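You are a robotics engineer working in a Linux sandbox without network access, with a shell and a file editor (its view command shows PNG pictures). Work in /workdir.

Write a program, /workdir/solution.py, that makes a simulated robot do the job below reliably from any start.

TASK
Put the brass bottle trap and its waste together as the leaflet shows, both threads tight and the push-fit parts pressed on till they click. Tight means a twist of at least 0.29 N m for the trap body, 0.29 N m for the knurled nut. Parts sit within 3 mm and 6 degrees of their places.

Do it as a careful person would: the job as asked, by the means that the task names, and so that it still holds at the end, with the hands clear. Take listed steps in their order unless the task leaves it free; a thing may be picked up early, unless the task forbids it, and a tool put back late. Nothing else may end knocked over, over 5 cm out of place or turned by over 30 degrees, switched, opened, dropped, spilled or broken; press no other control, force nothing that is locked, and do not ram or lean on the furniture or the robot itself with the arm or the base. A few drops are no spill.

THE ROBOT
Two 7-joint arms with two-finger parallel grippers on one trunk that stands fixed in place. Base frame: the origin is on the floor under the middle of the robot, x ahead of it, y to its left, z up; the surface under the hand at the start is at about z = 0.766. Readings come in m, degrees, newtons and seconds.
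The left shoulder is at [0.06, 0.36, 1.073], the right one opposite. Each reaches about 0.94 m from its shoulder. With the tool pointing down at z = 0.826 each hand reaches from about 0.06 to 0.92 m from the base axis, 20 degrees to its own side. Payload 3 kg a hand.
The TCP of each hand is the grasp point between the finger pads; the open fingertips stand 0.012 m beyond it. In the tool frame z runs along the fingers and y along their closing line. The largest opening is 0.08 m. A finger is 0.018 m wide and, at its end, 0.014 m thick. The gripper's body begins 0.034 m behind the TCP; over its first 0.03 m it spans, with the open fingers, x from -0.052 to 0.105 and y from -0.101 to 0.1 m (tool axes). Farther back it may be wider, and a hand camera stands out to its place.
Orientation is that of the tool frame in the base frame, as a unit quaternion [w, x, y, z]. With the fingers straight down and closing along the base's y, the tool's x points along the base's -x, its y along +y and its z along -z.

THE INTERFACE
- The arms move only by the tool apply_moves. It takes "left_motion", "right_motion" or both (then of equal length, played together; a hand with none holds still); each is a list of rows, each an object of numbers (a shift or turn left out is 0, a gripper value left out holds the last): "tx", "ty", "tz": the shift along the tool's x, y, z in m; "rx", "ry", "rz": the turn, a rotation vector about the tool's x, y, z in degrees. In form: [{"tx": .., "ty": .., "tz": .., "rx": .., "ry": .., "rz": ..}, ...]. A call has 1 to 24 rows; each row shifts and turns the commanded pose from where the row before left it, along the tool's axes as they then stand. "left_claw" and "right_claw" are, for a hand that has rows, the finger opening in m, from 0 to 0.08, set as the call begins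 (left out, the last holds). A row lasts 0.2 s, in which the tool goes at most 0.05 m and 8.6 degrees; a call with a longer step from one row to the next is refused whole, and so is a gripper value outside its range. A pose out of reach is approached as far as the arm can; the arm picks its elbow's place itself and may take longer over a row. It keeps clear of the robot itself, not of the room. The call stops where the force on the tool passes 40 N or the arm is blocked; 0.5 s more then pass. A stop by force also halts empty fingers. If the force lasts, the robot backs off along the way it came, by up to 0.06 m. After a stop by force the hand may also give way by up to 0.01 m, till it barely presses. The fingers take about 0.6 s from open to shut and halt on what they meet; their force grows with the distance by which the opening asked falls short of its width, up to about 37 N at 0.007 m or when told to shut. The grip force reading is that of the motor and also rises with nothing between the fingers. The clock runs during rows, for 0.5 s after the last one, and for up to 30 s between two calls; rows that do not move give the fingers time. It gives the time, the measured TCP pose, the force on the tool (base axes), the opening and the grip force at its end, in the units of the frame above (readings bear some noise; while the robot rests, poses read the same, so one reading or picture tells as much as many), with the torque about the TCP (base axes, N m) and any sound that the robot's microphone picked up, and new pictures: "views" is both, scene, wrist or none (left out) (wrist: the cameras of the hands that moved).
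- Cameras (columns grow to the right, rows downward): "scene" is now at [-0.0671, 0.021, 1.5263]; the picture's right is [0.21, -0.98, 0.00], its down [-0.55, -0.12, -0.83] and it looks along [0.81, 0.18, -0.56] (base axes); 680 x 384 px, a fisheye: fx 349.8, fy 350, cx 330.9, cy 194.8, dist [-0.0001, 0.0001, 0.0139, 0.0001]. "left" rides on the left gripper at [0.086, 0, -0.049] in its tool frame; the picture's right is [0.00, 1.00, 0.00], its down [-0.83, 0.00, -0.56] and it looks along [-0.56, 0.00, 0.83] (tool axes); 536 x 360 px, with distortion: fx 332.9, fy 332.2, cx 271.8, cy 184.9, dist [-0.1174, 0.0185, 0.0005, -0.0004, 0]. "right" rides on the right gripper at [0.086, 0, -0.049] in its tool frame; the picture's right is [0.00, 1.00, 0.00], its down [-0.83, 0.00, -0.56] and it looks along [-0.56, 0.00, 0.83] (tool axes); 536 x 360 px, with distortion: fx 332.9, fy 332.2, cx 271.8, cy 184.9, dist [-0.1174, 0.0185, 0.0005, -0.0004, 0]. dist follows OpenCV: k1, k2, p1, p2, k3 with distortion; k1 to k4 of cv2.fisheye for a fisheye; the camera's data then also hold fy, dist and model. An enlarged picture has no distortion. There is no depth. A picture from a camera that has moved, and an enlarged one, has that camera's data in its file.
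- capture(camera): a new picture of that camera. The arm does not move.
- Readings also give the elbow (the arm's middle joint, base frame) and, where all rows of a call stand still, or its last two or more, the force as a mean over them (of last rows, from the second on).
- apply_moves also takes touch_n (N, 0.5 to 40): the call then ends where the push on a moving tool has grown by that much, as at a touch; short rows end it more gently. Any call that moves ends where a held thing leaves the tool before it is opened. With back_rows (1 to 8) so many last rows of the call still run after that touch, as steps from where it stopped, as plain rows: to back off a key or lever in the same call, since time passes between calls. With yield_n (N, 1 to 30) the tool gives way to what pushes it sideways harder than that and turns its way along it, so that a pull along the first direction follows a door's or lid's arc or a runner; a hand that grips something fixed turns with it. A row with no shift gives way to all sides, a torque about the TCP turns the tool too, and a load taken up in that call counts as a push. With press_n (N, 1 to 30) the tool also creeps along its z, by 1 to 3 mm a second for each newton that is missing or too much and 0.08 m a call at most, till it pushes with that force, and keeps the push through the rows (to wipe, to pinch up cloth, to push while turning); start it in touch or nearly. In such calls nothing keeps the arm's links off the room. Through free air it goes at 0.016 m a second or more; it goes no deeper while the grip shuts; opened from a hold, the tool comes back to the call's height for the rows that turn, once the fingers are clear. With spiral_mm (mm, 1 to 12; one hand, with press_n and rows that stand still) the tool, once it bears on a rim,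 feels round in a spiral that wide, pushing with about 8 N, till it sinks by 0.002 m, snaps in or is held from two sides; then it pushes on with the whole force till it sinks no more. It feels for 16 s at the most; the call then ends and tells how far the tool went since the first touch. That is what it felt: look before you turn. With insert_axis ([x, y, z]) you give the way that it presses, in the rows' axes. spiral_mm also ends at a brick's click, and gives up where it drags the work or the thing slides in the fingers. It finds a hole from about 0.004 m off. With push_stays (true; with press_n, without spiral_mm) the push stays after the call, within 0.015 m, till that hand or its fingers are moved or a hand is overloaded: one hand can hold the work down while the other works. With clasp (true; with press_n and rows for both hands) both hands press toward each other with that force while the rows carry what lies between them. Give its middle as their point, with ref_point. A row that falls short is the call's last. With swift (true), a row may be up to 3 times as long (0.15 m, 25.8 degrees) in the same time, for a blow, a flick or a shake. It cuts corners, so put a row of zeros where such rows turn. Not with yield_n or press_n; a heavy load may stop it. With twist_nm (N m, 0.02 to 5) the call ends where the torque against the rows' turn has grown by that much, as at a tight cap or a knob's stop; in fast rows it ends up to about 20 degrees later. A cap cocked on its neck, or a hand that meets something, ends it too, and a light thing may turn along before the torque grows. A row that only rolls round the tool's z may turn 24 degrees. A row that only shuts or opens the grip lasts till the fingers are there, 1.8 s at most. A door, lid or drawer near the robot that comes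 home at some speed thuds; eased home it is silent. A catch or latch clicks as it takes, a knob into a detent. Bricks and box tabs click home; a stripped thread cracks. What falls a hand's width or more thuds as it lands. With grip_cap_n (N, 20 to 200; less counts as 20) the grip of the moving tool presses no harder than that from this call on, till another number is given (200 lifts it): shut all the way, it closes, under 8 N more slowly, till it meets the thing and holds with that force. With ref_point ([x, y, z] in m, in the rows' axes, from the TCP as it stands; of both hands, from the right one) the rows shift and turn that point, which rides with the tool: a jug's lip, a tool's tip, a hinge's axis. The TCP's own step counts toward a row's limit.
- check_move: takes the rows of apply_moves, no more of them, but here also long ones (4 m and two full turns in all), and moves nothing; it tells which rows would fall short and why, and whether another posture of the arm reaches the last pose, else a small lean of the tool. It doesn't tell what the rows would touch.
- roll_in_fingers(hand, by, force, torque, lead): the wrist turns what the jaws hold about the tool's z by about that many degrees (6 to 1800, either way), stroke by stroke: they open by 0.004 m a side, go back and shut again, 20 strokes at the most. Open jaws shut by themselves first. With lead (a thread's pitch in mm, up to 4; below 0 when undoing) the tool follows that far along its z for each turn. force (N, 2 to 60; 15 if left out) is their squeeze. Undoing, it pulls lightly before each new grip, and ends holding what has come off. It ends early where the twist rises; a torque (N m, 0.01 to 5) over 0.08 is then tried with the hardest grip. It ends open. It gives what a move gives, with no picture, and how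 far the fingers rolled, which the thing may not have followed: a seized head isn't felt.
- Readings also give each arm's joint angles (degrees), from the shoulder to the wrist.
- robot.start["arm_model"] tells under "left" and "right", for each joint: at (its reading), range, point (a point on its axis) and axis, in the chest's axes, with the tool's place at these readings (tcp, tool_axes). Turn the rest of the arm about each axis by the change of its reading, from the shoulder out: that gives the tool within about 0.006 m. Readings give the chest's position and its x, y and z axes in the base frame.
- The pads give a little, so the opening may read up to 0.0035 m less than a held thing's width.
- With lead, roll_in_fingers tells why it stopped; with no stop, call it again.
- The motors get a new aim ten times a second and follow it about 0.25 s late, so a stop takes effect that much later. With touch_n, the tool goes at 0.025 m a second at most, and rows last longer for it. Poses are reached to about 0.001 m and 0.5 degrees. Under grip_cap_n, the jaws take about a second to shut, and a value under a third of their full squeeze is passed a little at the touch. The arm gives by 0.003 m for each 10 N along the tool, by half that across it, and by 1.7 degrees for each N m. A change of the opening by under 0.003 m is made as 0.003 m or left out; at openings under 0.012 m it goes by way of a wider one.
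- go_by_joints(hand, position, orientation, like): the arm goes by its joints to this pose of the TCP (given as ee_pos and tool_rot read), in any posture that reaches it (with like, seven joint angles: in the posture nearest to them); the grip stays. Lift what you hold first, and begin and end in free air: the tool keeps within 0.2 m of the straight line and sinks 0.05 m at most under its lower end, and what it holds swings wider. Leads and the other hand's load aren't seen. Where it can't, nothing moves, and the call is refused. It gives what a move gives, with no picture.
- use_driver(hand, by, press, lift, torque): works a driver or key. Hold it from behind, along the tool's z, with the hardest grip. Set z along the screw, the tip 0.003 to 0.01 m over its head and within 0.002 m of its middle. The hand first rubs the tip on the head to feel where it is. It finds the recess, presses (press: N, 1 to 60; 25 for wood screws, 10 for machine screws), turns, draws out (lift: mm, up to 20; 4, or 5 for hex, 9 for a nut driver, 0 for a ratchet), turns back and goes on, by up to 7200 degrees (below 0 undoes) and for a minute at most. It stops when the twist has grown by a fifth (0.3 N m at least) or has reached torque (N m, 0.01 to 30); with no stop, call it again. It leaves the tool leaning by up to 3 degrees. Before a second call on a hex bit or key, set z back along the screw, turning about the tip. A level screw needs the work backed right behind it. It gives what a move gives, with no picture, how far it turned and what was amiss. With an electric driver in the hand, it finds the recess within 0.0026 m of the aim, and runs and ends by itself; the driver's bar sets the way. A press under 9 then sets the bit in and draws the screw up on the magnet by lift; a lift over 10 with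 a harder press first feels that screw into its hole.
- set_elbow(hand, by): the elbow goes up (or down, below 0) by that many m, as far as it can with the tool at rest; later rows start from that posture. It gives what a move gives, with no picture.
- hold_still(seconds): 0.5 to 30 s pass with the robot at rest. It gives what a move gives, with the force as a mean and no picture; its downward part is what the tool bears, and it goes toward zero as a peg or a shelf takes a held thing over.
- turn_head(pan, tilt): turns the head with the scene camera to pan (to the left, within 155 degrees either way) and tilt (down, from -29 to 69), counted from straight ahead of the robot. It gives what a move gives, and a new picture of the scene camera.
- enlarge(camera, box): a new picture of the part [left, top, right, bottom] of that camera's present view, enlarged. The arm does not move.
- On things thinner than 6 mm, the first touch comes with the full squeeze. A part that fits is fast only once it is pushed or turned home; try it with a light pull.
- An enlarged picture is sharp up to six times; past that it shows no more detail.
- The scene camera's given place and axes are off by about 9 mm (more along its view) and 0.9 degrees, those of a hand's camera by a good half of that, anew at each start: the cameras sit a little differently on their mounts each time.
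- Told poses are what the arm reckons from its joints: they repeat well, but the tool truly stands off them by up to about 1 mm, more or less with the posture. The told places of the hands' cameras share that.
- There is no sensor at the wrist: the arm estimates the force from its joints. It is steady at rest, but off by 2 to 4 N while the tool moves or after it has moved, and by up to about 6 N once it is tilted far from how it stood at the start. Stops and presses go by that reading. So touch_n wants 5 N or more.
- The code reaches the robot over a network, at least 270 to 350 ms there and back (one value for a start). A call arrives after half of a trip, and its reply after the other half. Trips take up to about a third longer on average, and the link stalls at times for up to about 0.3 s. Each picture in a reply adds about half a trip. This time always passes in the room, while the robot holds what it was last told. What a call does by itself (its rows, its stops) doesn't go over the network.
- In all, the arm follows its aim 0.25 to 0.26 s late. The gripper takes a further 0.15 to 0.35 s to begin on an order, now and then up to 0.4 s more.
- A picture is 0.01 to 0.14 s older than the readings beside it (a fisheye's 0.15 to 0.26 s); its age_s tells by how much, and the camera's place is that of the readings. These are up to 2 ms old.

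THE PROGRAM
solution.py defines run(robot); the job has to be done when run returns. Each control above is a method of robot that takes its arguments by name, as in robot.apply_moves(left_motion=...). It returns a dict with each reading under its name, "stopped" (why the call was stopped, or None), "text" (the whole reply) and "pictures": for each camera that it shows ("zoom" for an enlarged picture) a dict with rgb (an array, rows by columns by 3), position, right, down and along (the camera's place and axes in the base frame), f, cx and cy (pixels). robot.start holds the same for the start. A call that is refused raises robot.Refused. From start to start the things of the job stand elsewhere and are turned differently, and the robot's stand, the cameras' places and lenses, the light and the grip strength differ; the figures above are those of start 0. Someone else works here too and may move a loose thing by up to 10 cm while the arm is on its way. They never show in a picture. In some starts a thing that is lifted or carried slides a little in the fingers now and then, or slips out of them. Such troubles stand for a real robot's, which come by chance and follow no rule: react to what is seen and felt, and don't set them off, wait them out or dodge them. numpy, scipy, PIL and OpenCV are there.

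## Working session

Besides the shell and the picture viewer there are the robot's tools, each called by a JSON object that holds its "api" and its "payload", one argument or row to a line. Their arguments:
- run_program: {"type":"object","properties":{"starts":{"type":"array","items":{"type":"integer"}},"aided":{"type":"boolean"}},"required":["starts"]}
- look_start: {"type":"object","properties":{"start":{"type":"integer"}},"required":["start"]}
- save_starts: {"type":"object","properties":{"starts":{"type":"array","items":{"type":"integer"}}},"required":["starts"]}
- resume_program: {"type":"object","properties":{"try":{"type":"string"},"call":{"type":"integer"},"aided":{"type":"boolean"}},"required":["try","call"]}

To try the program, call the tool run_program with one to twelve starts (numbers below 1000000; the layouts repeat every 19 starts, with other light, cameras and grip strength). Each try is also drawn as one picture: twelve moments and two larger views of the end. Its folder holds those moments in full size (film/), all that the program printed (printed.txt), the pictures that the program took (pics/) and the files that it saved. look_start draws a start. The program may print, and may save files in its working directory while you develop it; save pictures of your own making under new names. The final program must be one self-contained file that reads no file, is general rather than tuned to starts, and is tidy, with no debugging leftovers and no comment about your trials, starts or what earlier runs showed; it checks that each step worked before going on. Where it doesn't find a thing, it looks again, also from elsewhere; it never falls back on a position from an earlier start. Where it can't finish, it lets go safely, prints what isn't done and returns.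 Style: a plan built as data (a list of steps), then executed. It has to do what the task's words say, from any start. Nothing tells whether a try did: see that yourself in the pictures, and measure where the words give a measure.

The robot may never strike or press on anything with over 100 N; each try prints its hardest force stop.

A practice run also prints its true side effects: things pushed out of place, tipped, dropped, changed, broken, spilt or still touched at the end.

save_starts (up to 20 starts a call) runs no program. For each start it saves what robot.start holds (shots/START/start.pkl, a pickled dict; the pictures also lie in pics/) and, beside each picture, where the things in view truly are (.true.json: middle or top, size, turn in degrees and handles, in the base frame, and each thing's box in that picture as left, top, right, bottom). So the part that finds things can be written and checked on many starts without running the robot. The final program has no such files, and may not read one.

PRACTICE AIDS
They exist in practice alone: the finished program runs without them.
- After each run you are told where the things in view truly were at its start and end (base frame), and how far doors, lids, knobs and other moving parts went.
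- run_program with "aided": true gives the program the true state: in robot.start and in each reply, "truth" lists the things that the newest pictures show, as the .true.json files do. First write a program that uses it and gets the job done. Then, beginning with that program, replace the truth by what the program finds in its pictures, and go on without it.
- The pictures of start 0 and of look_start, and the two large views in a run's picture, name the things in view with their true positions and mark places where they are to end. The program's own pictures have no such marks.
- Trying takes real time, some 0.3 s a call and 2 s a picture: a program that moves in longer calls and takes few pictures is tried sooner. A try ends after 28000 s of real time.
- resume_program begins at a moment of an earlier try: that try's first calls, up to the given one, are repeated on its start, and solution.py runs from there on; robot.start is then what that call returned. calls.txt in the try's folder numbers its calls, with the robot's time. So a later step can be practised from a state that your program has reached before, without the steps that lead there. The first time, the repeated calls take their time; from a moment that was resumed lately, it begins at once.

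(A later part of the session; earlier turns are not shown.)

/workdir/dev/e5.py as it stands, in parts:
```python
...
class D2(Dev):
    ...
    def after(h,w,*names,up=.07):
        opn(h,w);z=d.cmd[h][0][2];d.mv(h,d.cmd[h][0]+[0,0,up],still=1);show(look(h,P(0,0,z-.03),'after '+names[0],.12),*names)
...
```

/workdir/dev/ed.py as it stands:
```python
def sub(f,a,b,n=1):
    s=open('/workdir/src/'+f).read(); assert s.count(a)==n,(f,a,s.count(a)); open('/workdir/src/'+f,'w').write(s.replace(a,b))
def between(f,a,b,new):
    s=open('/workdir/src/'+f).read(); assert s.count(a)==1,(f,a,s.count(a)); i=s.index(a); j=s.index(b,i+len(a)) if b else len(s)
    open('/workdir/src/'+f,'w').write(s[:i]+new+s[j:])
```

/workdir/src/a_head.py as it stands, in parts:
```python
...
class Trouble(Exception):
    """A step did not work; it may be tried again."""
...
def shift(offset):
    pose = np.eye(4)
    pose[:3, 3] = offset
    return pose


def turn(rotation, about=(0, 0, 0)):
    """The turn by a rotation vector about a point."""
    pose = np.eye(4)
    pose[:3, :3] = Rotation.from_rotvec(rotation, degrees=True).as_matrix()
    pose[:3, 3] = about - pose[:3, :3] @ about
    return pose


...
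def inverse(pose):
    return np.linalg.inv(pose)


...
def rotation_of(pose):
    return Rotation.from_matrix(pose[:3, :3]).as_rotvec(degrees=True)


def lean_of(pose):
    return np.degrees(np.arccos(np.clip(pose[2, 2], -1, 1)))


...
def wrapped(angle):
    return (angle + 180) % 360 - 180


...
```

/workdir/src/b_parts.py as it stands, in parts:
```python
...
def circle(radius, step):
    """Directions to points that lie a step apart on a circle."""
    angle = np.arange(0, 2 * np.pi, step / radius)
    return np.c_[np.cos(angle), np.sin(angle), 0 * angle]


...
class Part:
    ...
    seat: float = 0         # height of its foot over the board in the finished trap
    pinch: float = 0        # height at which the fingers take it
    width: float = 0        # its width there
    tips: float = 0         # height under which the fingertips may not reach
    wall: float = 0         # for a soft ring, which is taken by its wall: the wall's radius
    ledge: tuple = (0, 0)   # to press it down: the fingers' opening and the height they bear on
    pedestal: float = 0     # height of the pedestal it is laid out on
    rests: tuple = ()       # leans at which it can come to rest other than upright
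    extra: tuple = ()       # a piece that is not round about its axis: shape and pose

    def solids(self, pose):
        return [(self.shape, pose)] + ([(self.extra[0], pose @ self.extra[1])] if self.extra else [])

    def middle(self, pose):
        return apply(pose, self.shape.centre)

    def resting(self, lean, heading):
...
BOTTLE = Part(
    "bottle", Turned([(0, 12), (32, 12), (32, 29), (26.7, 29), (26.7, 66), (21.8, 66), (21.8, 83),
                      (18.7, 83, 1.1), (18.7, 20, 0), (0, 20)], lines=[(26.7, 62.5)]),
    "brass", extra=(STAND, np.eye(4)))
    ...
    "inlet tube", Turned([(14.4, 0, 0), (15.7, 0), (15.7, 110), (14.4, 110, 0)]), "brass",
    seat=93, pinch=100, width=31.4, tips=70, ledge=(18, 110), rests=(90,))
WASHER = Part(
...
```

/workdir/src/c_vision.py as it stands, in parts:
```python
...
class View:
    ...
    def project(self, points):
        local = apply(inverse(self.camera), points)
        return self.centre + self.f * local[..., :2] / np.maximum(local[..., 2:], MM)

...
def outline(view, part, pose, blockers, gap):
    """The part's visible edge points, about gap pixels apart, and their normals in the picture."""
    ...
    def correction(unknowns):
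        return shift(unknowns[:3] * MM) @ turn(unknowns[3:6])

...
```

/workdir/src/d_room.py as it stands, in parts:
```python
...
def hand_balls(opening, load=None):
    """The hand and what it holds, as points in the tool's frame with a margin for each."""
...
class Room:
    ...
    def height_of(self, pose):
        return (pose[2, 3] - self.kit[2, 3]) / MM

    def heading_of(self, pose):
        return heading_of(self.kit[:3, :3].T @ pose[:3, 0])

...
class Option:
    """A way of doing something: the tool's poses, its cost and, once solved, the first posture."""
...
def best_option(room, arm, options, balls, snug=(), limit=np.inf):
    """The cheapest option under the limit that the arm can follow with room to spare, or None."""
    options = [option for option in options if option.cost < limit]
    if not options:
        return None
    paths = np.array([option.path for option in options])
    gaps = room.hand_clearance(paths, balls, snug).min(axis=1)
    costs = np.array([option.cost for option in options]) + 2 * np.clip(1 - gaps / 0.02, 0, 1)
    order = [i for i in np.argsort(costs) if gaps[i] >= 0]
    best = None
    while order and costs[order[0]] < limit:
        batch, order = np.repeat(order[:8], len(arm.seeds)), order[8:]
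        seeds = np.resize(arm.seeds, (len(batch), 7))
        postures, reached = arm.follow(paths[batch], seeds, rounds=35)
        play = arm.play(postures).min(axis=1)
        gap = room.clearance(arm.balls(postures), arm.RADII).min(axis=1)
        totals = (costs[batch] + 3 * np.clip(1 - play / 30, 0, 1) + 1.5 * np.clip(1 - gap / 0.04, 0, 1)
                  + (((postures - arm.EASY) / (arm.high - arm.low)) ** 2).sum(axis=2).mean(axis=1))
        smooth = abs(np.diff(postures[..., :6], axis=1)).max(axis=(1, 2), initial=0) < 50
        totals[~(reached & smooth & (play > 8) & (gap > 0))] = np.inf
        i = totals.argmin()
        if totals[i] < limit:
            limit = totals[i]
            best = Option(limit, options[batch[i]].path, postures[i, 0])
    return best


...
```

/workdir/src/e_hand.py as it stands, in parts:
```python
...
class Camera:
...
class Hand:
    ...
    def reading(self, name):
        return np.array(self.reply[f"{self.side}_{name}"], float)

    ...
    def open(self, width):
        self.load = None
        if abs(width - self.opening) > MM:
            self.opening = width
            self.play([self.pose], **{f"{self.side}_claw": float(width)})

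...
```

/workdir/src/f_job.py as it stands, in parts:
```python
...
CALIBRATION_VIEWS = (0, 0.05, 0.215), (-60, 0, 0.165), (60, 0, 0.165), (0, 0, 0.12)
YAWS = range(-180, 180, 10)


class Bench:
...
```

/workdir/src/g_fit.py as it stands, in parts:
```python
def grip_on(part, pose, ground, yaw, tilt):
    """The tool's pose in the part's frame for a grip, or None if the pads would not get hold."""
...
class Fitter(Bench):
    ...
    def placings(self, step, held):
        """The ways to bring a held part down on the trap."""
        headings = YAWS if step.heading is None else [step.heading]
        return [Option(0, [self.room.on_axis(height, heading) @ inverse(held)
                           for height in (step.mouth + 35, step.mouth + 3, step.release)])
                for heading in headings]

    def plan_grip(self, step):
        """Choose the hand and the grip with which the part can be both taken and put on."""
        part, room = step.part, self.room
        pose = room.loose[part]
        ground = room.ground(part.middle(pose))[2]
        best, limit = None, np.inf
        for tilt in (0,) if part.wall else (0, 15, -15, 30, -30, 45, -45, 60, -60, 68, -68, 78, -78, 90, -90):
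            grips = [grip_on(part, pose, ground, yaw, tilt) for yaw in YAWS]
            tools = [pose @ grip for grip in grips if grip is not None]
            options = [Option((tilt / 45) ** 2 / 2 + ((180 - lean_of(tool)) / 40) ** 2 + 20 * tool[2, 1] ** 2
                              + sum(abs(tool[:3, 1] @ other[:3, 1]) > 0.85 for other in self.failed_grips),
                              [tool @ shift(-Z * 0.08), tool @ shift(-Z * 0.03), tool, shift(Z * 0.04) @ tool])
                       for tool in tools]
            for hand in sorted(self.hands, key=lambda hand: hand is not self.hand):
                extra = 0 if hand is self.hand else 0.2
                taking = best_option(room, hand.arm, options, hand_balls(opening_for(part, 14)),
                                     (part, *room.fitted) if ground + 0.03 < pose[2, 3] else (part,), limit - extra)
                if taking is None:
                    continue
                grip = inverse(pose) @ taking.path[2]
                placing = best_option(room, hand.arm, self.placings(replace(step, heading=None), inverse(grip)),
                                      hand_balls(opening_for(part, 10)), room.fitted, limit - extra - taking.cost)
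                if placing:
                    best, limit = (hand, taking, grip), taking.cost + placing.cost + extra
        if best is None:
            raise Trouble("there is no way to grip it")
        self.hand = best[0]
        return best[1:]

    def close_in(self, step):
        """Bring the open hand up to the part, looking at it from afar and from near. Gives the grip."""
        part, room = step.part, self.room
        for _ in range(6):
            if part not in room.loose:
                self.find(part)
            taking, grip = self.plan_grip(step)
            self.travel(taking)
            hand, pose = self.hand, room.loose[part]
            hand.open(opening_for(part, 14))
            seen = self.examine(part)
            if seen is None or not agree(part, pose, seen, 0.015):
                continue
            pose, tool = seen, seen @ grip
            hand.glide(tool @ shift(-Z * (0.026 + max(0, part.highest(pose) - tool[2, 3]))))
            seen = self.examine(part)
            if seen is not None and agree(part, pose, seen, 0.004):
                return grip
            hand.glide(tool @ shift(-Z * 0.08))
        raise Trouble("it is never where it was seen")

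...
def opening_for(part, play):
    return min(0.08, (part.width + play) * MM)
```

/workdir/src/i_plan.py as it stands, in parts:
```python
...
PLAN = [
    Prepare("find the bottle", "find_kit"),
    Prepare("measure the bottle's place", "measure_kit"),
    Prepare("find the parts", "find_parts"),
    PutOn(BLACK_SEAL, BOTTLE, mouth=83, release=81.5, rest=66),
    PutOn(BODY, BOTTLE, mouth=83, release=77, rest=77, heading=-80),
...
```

```bash
cd /workdir/dev; python3 - <<'E'
from ed import *
sub('b_parts.py','''    extra: tuple = () ''','''    reversible: bool = False
    extra: tuple = () ''')
sub('b_parts.py','ledge=(18, 110), rests=(90,))','ledge=(18, 110), rests=(90,), reversible=True)')
sub('d_room.py','2 * np.clip(1 - gaps / 0.02, 0, 1)','2.5 * np.clip(1 - gaps / 0.02, 0, 1) ** 2')
between('g_fit.py','    def plan_grip(','    def close_in(','''    def plan_grip(self, step):
        """Choose the hand and the grip with which the part can be both taken and put on."""
        part, room = step.part, self.room
        poses = [room.loose[part]]
        if part.reversible and lean_of(poses[0]) > 45:
            poses.append(poses[0] @ turn(X * 180, part.shape.centre))
        ground = room.ground(part.middle(poses[0]))[2]
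        snug = (part, *room.fitted) if ground + 0.03 < poses[0][2, 3] else (part,)
        best, limit = None, np.inf
        for tilt, pose in itertools.product((0,) if part.wall else TILTS, poses):
            grips = [grip_on(part, pose, ground, yaw, tilt) for yaw in YAWS]
            tools = [pose @ grip for grip in grips if grip is not None]
            options = [Option(abs(tilt) / 60 + ((180 - lean_of(tool)) / 40) ** 2 + 20 * tool[2, 1] ** 2
                              + sum(abs(tool[:3, 1] @ other[:3, 1]) > 0.85 for other in self.failed_grips),
                              [tool @ shift(-Z * 0.08), tool @ shift(-Z * 0.03), tool, shift(Z * 0.04) @ tool])
                       for tool in tools]
            for hand in sorted(self.hands, key=lambda hand: hand is not self.hand):
                extra = 0 if hand is self.hand else 0.2
                taking = best_option(room, hand.arm, options, hand_balls(opening_for(part, 14)), snug, limit - extra)
                if taking is None:
                    continue
                grip = inverse(pose) @ taking.path[2]
                placing = best_option(room, hand.arm, self.placings(replace(step, heading=None), inverse(grip)),
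                                      hand_balls(opening_for(part, 10)), room.fitted, limit - extra - taking.cost)
                if placing:
                    best, limit = (hand, pose, taking, grip), taking.cost + placing.cost + extra
        if best is None:
            raise Trouble("there is no way to grip it")
        self.hand, room.loose[part] = best[:2]
        return best[2:]

''')
sub('f_job.py','YAWS = range(-180, 180, 10)\n','YAWS = range(-180, 180, 10)\nTILTS = 0, 15, -15, 30, -30, 45, -45, 60, -60, 68, -68, 78, -78, 90, -90\n')
E
cat > hook.py <<'E'

# ================================================================ development hook
import time as _time, pickle as _pickle, traceback as _tb
np.set_printoptions(precision=1, suppress=True, linewidth=250)
_LOG = open("log.txt", "w"); _S = dict(n=0, clock=0, truth=[], pic=0, views=[], p=None)
def _log(*a): print("%4d %5.0f" % (_S["n"], _S["clock"]), *a, file=_LOG, flush=True)
_NAMES = {"bottle": "trap bottle", "flange": "waste flange", "dome": "waste dome"}
def _truth(part):
    for t in _S["truth"] or []:
        if t["name"] == _NAMES.get(part.name, part.name): return "TRUE %s yaw %s tilt %s z %s" % (t["centre"], t["yaw"], t["tilt"], t["foot_top_z"])
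    return ""
def _pose(part, T):
    return "None" if T is None else "mid %s lean %.1f head %.1f foot %.1f" % ((part.middle(T) * 1e3), lean_of(T), heading_of(T[:3, 0]), T[2, 3] * 1e3)
class _Proxy:
    def __init__(s, r): s.r = r; s.start = r.start; s.Refused = r.Refused
    def __getattr__(s, name):
        f = getattr(s.r, name)
        def call(**k):
            try: rep = f(**k)
            except s.r.Refused as e:
                _log("REFUSED", name, str(e)[:300]); raise
            _S["n"] += 1; _S["clock"] = rep.get("clock", _S["clock"])
            if rep.get("truth"): _S["truth"] = rep["truth"]
            h = k.get("hand") or ("left" if "left_motion" in k else "right" if "right_motion" in k else None)
            if h:
                extra = [l for l in rep["text"].split("\n") if not l.startswith(("left_", "right_", "clock", "chest", "head ", "left joints allow", "right joints allow", "stops so far", "stopped in"))]
                T = shift(rep[h + "_ee_pos"]); T[:3, :3] = Rotation.from_quat(np.roll(rep[h + "_tool_rot"], -1)).as_matrix()
                _log("   ", name[:5], h[0], len(k.get(h + "_motion", [])), {a.replace(h, ""): (round(b, 4) if isinstance(b, float) else b) for a, b in k.items() if not isinstance(b, list) and a != "hand"} or "",
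                     T[:3, 3] * 1e3, "y%.1f l%.1f" % (wrapped(heading_of(T[:3, 1]) - 90), 180 - lean_of(T)), "F", rep[h + "_wrist_force"], "M", rep[h + "_moment"], "w%.1f" % (rep[h + "_gripper_width"] * 1e3),
                     "q", np.round(rep[h + "_joint angles"]).astype(int), (rep["stopped"] or "")[:70], extra or "")
            return rep
        return call
_fits = []
_fit0 = fit
def fit(view, part, pose, freedoms, blockers=()):
    hit = _fit0(view, part, pose, freedoms, blockers); _fits.append((view, part, hit[0], hit[1], list(blockers))); return hit
_look0 = Camera.look
def _look(s, *a):
    v = _look0(s, *a); v.n = _S["n"]; v.cam = s.name; _S["view"] = v; return v
Camera.look = _look
def _draw(tag, view, items):
    im = cv2.resize(view.rgb, None, fx=2, fy=2, interpolation=cv2.INTER_CUBIC)
    for part, T, bl in items:
        for u in view.project(outline(view, part, T, bl, 5)[0]): cv2.circle(im, (int((2 * u[0] + .5) * 8), int((2 * u[1] + .5) * 8)), 8, (255, 0, 255), -1, cv2.LINE_AA, shift=3)
    cv2.putText(im, "%d %s" % (view.n, tag), (5, 24), 0, .8, (0, 255, 0), 2); cv2.imwrite("v%04d_%s.jpg" % (view.n, tag.split()[0]), im[..., ::-1], [1, 85])
def _keep(kind, view, **k):
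    view.maps = {}; v = {a: b for a, b in view.__dict__.items()}; _pickle.dump(dict(kind=kind, view=v, truth=_S["truth"], **k), open("k%04d_%s.pkl" % (view.n, kind), "wb"))
def _state(p):
    h = p.hand
    return dict(kit=p.room.kit.copy(), fitted={a.name: b for a, b in p.room.fitted.items()}, loose={a.name: b for a, b in p.room.loose.items()}, tool=h.measured, width=float(h.reading("gripper_width")), load=h.load and (h.load[0].name, h.load[1]))
def _wrap(cls, name, after):
    f = getattr(cls, name)
    def g(s, *a, **k):
        i = len(_fits); st = _state(s) if s.room else None
        try: r = f(s, *a, **k)
        except Trouble as e:
            _log(name, "TROUBLE", e)
            if name == "line_up": after(s, a, None, _fits[i:], st)
            raise
        after(s, a, r, _fits[i:], st); return r
    setattr(cls, name, g)
def _sc(fs, part): return " ".join("%.2f" % f[2] for f in fs if f[1] is part)
def _a_examine(s, a, r, fs, st):
    _log("EXAMINE", a[0].name, _sc(fs, a[0]), _pose(a[0], r), _truth(a[0])); _draw("examine " + a[0].name, _S["view"], [(a[0], fs[-1][3] if r is None else r, fs[-1][4])]); _keep("examine", _S["view"], part=a[0].name, state=st, result=r)
def _a_locate(s, a, r, fs, st): _log("LOCATE", a[1].name, "%.2f" % fs[-1][2], "kit", s.room.kit[:3, 3] * 1e3, "moved", (s.room.kit - st["kit"])[:2, 3] * 1e3, _truth(a[1])); _S["loc"] = (a[1], fs[-1][3], fs[-1][4])
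def _a_line(s, a, r, fs, st):
    part, h = a[0].part, s.hand
    if h.load and fs:
        d = (h.measured @ h.load[1]); e = h.measured @ st["load"][1]
        _log("LINEUP", part.name, _sc(fs, part), "in-hand change", (part.middle(d) - part.middle(e)) * 1e3, "foot", (d - e)[:3, 3] * 1e3, rotation_of(d @ inverse(e)), _pose(part, d), _truth(part))
        _draw("lineup " + part.name, _S["view"], [(part, d, h.solids()[:6]), _S["loc"]]); _keep("lineup", _S["view"], part=part.name, state=st, after=_state(s))
def _a_inspect(s, a, r, fs, st):
    part = a[0].part; _log("INSPECT", part.name, _sc(fs, part), _pose(part, r), "height %.1f" % s.room.height_of(r) if r is not None else "", _truth(part))
    _draw("inspect " + part.name, _S["view"], [(part, fs[-1][3] if r is None else r, fs[-1][4]), _S["loc"]]); _keep("inspect", _S["view"], part=part.name, state=st, after=_state(s), result=r)
def _a_survey(s, a, r, fs, st):
    for part in a[1]: _log("SURVEY", part.name, _pose(part, s.room.loose.get(part)))
    for v in a[0]: _draw("survey", v, [(p, T, []) for p, T in s.room.loose.items()]); _keep("survey", v, state=st)
def _a_cal(s, a, r, fs, st): _log("CAL", a[0].side, _sc(fs, BOTTLE), "kit", s.room.kit[:3, 3] * 1e3, "%.2f" % heading_of(s.room.kit[:3, 0]), a[0].camera.correction[:3, 3] * 1e3, rotation_of(a[0].camera.correction), _truth(BOTTLE))
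_wrap(Bench, "examine", _a_examine); _wrap(Bench, "locate_trap", _a_locate); _wrap(Fitter, "line_up", _a_line); _wrap(Fitter, "inspect", _a_inspect); _wrap(Bench, "survey", _a_survey); _wrap(Bench, "calibrate_from", _a_cal)
_wrap(Bench, "touch_bottle", lambda s, a, r, fs, st: _log("TOUCH lift %.1f" % (r * 1e3)))
_wrap(Plumber, "let_go_and_weigh", lambda s, a, r, fs, st: _log("TWIST %.2f turned %.1f" % (r, s.turned[a[0]])))
_wrap(Fitter, "press", lambda s, a, r, fs, st: _log("PRESSED", a[0].part.name))
_attempt0 = attempt
_UNTIL = None
def attempt(p, step):
    if _UNTIL is not None and step is not PLAN[-1] and PLAN.index(step) >= _UNTIL: return False
    _log("=====", PLAN.index(step), step.words, "cpu %.0f" % _time.process_time())
    if p.room:
        _pickle.dump(dict(state=_state(p), corr=[h.camera.correction for h in p.hands], grey=[h.camera.grey for h in p.hands] + [p.head.grey], pose=[h.pose for h in p.hands], opening=[h.opening for h in p.hands], side=p.hand.side, head=p.head_pose, turned={a.name: b for a, b in p.turned.items()}, n=_S["n"]), open("step%02d.pkl" % PLAN.index(step), "wb"))
    try: return _attempt0(p, step)
    except Exception:
        _log(_tb.format_exc()); print(_tb.format_exc()[-600:]); return False
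_run0 = run
def run(robot):
    _run0(_Proxy(robot)); _log("END")
E
cd ..; src/build.sh hook.py; mkdir -p /tmp/m1 /tmp/m2; (cd /tmp/m1; timeout 570 python3 /workdir/dev/mock.py 2 > /tmp/o1 2>&1 & cd /tmp/m2; timeout 570 python3 /workdir/dev/mock.py 1 > /tmp/o2 2>&1; wait); cat /tmp/o1 /tmp/o2 | cut -c1-200
```

```text
1655 solution.py
find the bottle                                    True sim 7 calls 4 cpu 15 kit [  8.642   3.69  -12.   ]
measure the bottle's place                         True sim 49 calls 26 cpu 41 kit [-0.032  0.044 -0.4  ]
find the parts                                     True sim 57 calls 33 cpu 147 kit [-0.032  0.044 -0.4  ]
  mock: gripped black seal left dy 0.02 tool lean 0 q [ 15.  19.   0. 143.  -0.  18. -25.]
  mock: released black seal off 0.10 lean 1.0 z 81.5
put the black seal on the bottle                   True sim 85 calls 51 cpu 164 kit [-0.159 -0.022 -0.4  ]
  mock: gripped trap body left dy -0.13 tool lean 0 q [ 19.  33. -13. 110.  11.  39. -21.]
  mock: released trap body off 0.34 lean 0.5 z 77.0
put the trap body on the bottle                    True sim 112 calls 69 cpu 199 kit [ 0.141 -0.16  -0.4  ]
screw the trap body tight                          True sim 199 calls 109 cpu 217 kit [ 0.271  0.015 -0.4  ]
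Trying to put the inlet tube on the trap body: the fingers shut to 0.0 mm
Trying to put the inlet tube on the trap body: the fingers shut to 0.0 mm
Trying to put the inlet tube on the trap body: the fingers shut to 0.0 mm
Trying to put the inlet tube on the trap body: the fingers shut to 0.0 mm
Trying to put the inlet tube on the trap body: the fingers shut to 0.0 mm
put the inlet tube on the trap body                False sim 275 calls 156 cpu 313 kit [ 0.271  0.015 -0.4  ]
take the hands clear                               True sim 278 calls 157 cpu 314 kit [ 0.271  0.015 -0.4  ]
Not done: put the inlet tube on the trap body; put the blue washer on the inlet tube; put the knurled nut on the inlet tube; screw the knurled nut tight; put the waste body on the inlet tube till it c
turned [np.float64(1089.9999997000002), 0] body heading -89.96165932652598
find the bottle                                    True sim 8 calls 4 cpu 16 kit [  6.119  -1.405 -12.   ]
measure the bottle's place                         True sim 50 calls 26 cpu 41 kit [-0.025  0.08  -0.4  ]
find the parts                                     True sim 58 calls 33 cpu 126 kit [-0.025  0.08  -0.4  ]
  mock: gripped black seal left dy 0.07 tool lean 0 q [ 19.  21.   2. 139.  -2.  20.  -8.]
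  mock: released black seal off 0.05 lean 1.0 z 81.5
put the black seal on the bottle                   True sim 85 calls 51 cpu 145 kit [-0.101  0.005 -0.4  ]
  mock: gripped trap body left dy -0.15 tool lean 0 q [ 27.  34. -17. 108.  14.  40. -28.]
  mock: released trap body off 0.41 lean 0.5 z 77.0
put the trap body on the bottle                    True sim 112 calls 69 cpu 178 kit [ 0.105 -0.038 -0.4  ]
screw the trap body tight                          True sim 200 calls 109 cpu 196 kit [ 0.21   0.052 -0.4  ]
  mock: gripped inlet tube left dy 0.02 tool lean 45 q [ 44.  43. -28.  99. 114.  12. -99.]
Trying to put the inlet tube on the trap body: the trap body is not seen under it
  !! out of reach [0.69  0.185 1.137]
  !! row hand -3.9 arm 19.9 play 42 [0.179 0.108 0.097]
  mock: gripped inlet tube left dy -0.02 tool lean 40 q [ 38.  42. -21. 100.  94.   9. -83.]
  !! row hand -3.9 arm 19.9 play 42 [0.179 0.108 0.097]
  !! row hand -3.9 arm 24.2 play 42 [0.179 0.108 0.107]
Trying to put the inlet tube on the trap body: the trap body is not seen under it
Putting it back: neither hand can get there
Trying to put the inlet tube on the trap body: there is no way to grip it
Putting it back: neither hand can get there
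Trying to put the inlet tube on the trap body: there is no way to grip it
Putting it back: neither hand can get there
Trying to put the inlet tube on the trap body: there is no way to grip it
Putting it back: neither hand can get there
put the inlet tube on the trap body                False sim 272 calls 151 cpu 327 kit [-0.229 -0.399 -0.4  ]
take the hands clear                               True sim 276 calls 152 cpu 328 kit [-0.229 -0.399 -0.4  ]
Not done: put the inlet tube on the trap body; put the blue washer on the inlet tube; put the knurled nut on the inlet tube; screw the knurled nut tight; put the waste body on the inlet tube till it c
turned [np.float64(1089.9999997000002), 0] body heading -89.76961069346072
```

```bash
cd /tmp/m2; sed -n '/===== 6/,$p' log.txt | head -42 | cut -c1-220; ls *lineup.jpg; cat > /workdir/dev/mont.py <<'E'
import sys,cv2,numpy as np
W=int(sys.argv[1]);ims=[cv2.imread(f) for f in sys.argv[2:]];cols=max(1,2040//W);out=[]
H=max(int(i.shape[0]*W/max(i.shape[1],i.shape[0])) for i in ims)
for i in ims:
    k=W/max(i.shape[:2]);i=cv2.resize(i,None,fx=k,fy=k,interpolation=cv2.INTER_AREA)[:H,:W];c=np.zeros((H,W,3),np.uint8);c[:i.shape[0],:i.shape[1]]=i;out.append(c)
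cols=min(cols,len(out))
while len(out)%cols: out.append(0*out[0])
cv2.imwrite('/workdir/pics/s.png',np.vstack([np.hstack(out[i:i+cols]) for i in range(0,len(out),cols)]))
E
python3 /workdir/dev/mont.py 500 *lineup.jpg
```

```text
 109   200 ===== 6 put the inlet tube on the trap body cpu 193
 110   203     go_by l 0  [702.3 203.1 931.2] y-20.0 l45.0 F [0, 0, 0] M [0, 0, 0] w50.8 q [  47   28  -29  113  114   10 -104]  ['']
 111   205     apply l 1 {'_claw': 0.0454} [702.3 203.1 931.2] y-20.0 l45.0 F [0, 0, 0] M [0, 0, 0] w45.4 q [  47   28  -29  113  114   10 -104]  ['']
 112   205 EXAMINE inlet tube 0.85 0.87 mid [758.284 184.825 829.6  ] lean 0.0 head 0.0 foot 774.6 
 113   207     apply l 2  [734.4 193.5 900.1] y-20.0 l45.0 F [0, 0, 0] M [0, 0, 0] w45.4 q [  45   37  -29  106  114   11 -101]  ['']
 114   207 EXAMINE inlet tube 0.91 0.91 mid [758.465 184.812 829.6  ] lean 0.0 head 0.0 foot 774.6 
 115   208     apply l 1  [734.5 193.5 900.1] y-20.0 l45.0 F [0, 0, 0] M [0, 0, 0] w45.4 q [  45   37  -29  106  114   11 -101]  ['']
 116   211     apply l 10 {'touch_n': 7} [758.5 184.8 874.6] y-20.0 l45.0 F [0, 0, 0] M [0, 0, 0] w45.4 q [ 44  43 -28  99 114  12 -99]  ['']
 117   213     apply l 1 {'grip_cap_n': 200, '_claw': 0.0} [758.5 184.8 874.6] y-20.0 l45.0 F [0, 0, 0] M [0, 0, 0] w30.7 q [ 44  43 -28  99 114  12 -99]  ['']
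 118   214     apply l 3  [758.5 184.8 904.6] y-20.0 l45.0 F [0, 0, 0] M [0, 0, 0] w30.7 q [ 44  39 -27 101 107  11 -94]  ['']
 119   216     apply l 5  [ 758.5  184.8 1104.6] y-20.0 l45.0 F [0, 0, 0] M [0, 0, 0] w30.7 q [ 58  21 -45 109  55  17 -47]  ['']
 120   220     go_by l 0  [ 583.2   75.1 1104.6] y-109.9 l45.0 F [0, 0, 0] M [0, 0, 0] w30.7 q [   4    9   13  108   46   73 -111]  ['']
 121   221     apply l 2  [ 583.2   75.1 1046.6] y-109.9 l45.0 F [0, 0, 0] M [0, 0, 0] w30.7 q [   5   12   13  112   47   67 -116]  ['']
 122   221 LOCATE trap body 0.00 kit [583.21   75.052 774.6  ] moved [0. 0.] 
 122   221 line_up TROUBLE the trap body is not seen under it
 122   221 LINEUP inlet tube 0.91 0.74 0.74 in-hand change [-0.108 -0.377  0.   ] foot [-0.435 -0.614  0.001] [-0.247  0.341 -0.236] mid [ 583.092   74.723 1001.6  ] lean 0.4 head -90.2 foot 946.6 
 123   223     apply l 4  [ 503.2   74.9 1174.6] y-109.9 l45.0 F [0, 0, 0] M [0, 0, 0] w30.7 q [   4   -8   13  118   48   78 -107]  ['']
 124   226     go_by l 0  [ 678.3  184.5 1174.6] y-19.8 l44.7 F [0, 0, 0] M [0, 0, 0] w30.7 q [ 83  -8 -66 125 -12  14   4]  ['']
 125   229     apply l 7  [758.3 184.7 914.6] y-19.8 l44.7 F [0, 0, 0] M [0, 0, 0] w30.7 q [ 44  38 -27 102 103  10 -90]  ['']
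 126   234     apply l 22 {'touch_n': 7} [758.3 184.7 871.6] y-19.8 l44.7 F [0, 0, 0] M [0, 0, 0] w30.7 q [ 44  44 -28  99 113  12 -99]  ['']
 127   236     apply l 1 {'_claw': 0.0404} [758.3 184.7 871.6] y-19.8 l44.7 F [0, 0, 0] M [0, 0, 0] w40.4 q [ 44  44 -28  99 113  12 -99]  ['']
 128   237     apply l 2  [718.5 198.7 914.3] y-19.8 l44.7 F [0, 0, 0] M [0, 0, 0] w40.4 q [  47   33  -29  109  113   10 -102]  ['']
 129   240     go_by l 0  [705.3 204.2 931.2] y-20.0 l45.0 F [0, 0, 0] M [0, 0, 0] w40.4 q [  47   29  -29  113  113   10 -103]  ['']
 130   242     apply l 1 {'_claw': 0.0454} [705.3 204.2 931.2] y-20.0 l45.0 F [0, 0, 0] M [0, 0, 0] w45.4 q [  47   29  -29  113  113   10 -103]  ['']
 131   242 EXAMINE inlet tube 0.41 0.34 0.49 0.45 0.45 0.10 0.38 0.03 0.49 0.44 0.34 0.78 mid [757.754 185.    827.947] lean 8.5 head 0.2 foot 773.6 
 132   244     apply l 2  [742.7 190.2 903.1] y-20.0 l36.5 F [0, 0, 0] M [0, 0, 0] w45.4 q [ 44  36 -27 107  79  12 -68]  ['']
 133   244 EXAMINE inlet tube 0.61 0.84 mid [758.381 184.783 827.293] lean 4.7 head 0.1 foot 772.5 
 134   245     apply l 1  [739.2 191.5 900.4] y-20.0 l40.3 F [0, 0, 0] M [0, 0, 0] w45.4 q [ 40  35 -21 106  93   8 -84]  ['']
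 135   248     apply l 10 {'touch_n': 7} [761.8 183.4 872.1] y-20.0 l40.3 F [0, 0, 0] M [0, 0, 0] w45.4 q [ 38  42 -21 100  94   9 -83]  ['']
 136   250     apply l 1 {'grip_cap_n': 200, '_claw': 0.0} [761.8 183.4 872.1] y-20.0 l40.3 F [0, 0, 0] M [0, 0, 0] w30.7 q [ 38  42 -21 100  94   9 -83]  ['']
 137   251     apply l 3  [761.8 183.4 902.1] y-20.0 l40.3 F [0, 0, 0] M [0, 0, 0] w30.7 q [ 40  39 -23 102  87   9 -76]  ['']
 138   253     apply l 4  [ 761.8  183.4 1052.1] y-20.0 l40.3 F [0, 0, 0] M [0, 0, 0] w30.7 q [ 54  25 -41 108  55  18 -46]  ['']
 139   256     go_by l 0  [ 583.2   75.1 1052.1] y-109.9 l45.0 F [0, 0, 0] M [0, 0, 0] w30.7 q [   5   12   13  112   47   68 -115]  ['']
 140   257     apply l 1  [ 583.2   75.1 1046.6] y-109.9 l45.0 F [0, 0, 0] M [0, 0, 0] w30.7 q [   5   12   13  112   47   67 -116]  ['']
 141   257 LOCATE trap body 0.00 kit [583.21   75.052 774.6  ] moved [0. 0.] 
 141   257 line_up TROUBLE the trap body is not seen under it
 141   257 LINEUP inlet tube 0.90 0.72 0.74 in-hand change [ 0.033 -0.121  0.   ] foot [-1.867 -4.815  0.234] [-4.9    1.973 -0.219] mid [ 583.233   74.979 1001.6  ] lean 5.3 head -90.1 foot 946.8 
 142   261     go_by l 0  [ 583.2   75.1 1057.6] y0.0 l0.0 F [0, 0, 0] M [0, 0, 0] w30.7 q [  1  10  30 109  -6  62  32]  ['']
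 143   261 LOCATE trap body 0.80 kit [582.771  74.601 774.6  ] moved [-0.439 -0.451] 
 143   261 INSPECT inlet tube 0.00 0.00 0.00 0.00 None  
 144   265     go_by l 0  [ 330.  430. 1080.] y0.0 l0.0 F [0, 0, 0] M [0, 0, 0] w30.7 q [ -3 -53 -10 161  -9  72  -6]  ['']
 149   265 SURVEY inlet tube None
v0045_lineup.jpg
v0063_lineup.jpg
v0122_lineup.jpg
v0141_lineup.jpg
```

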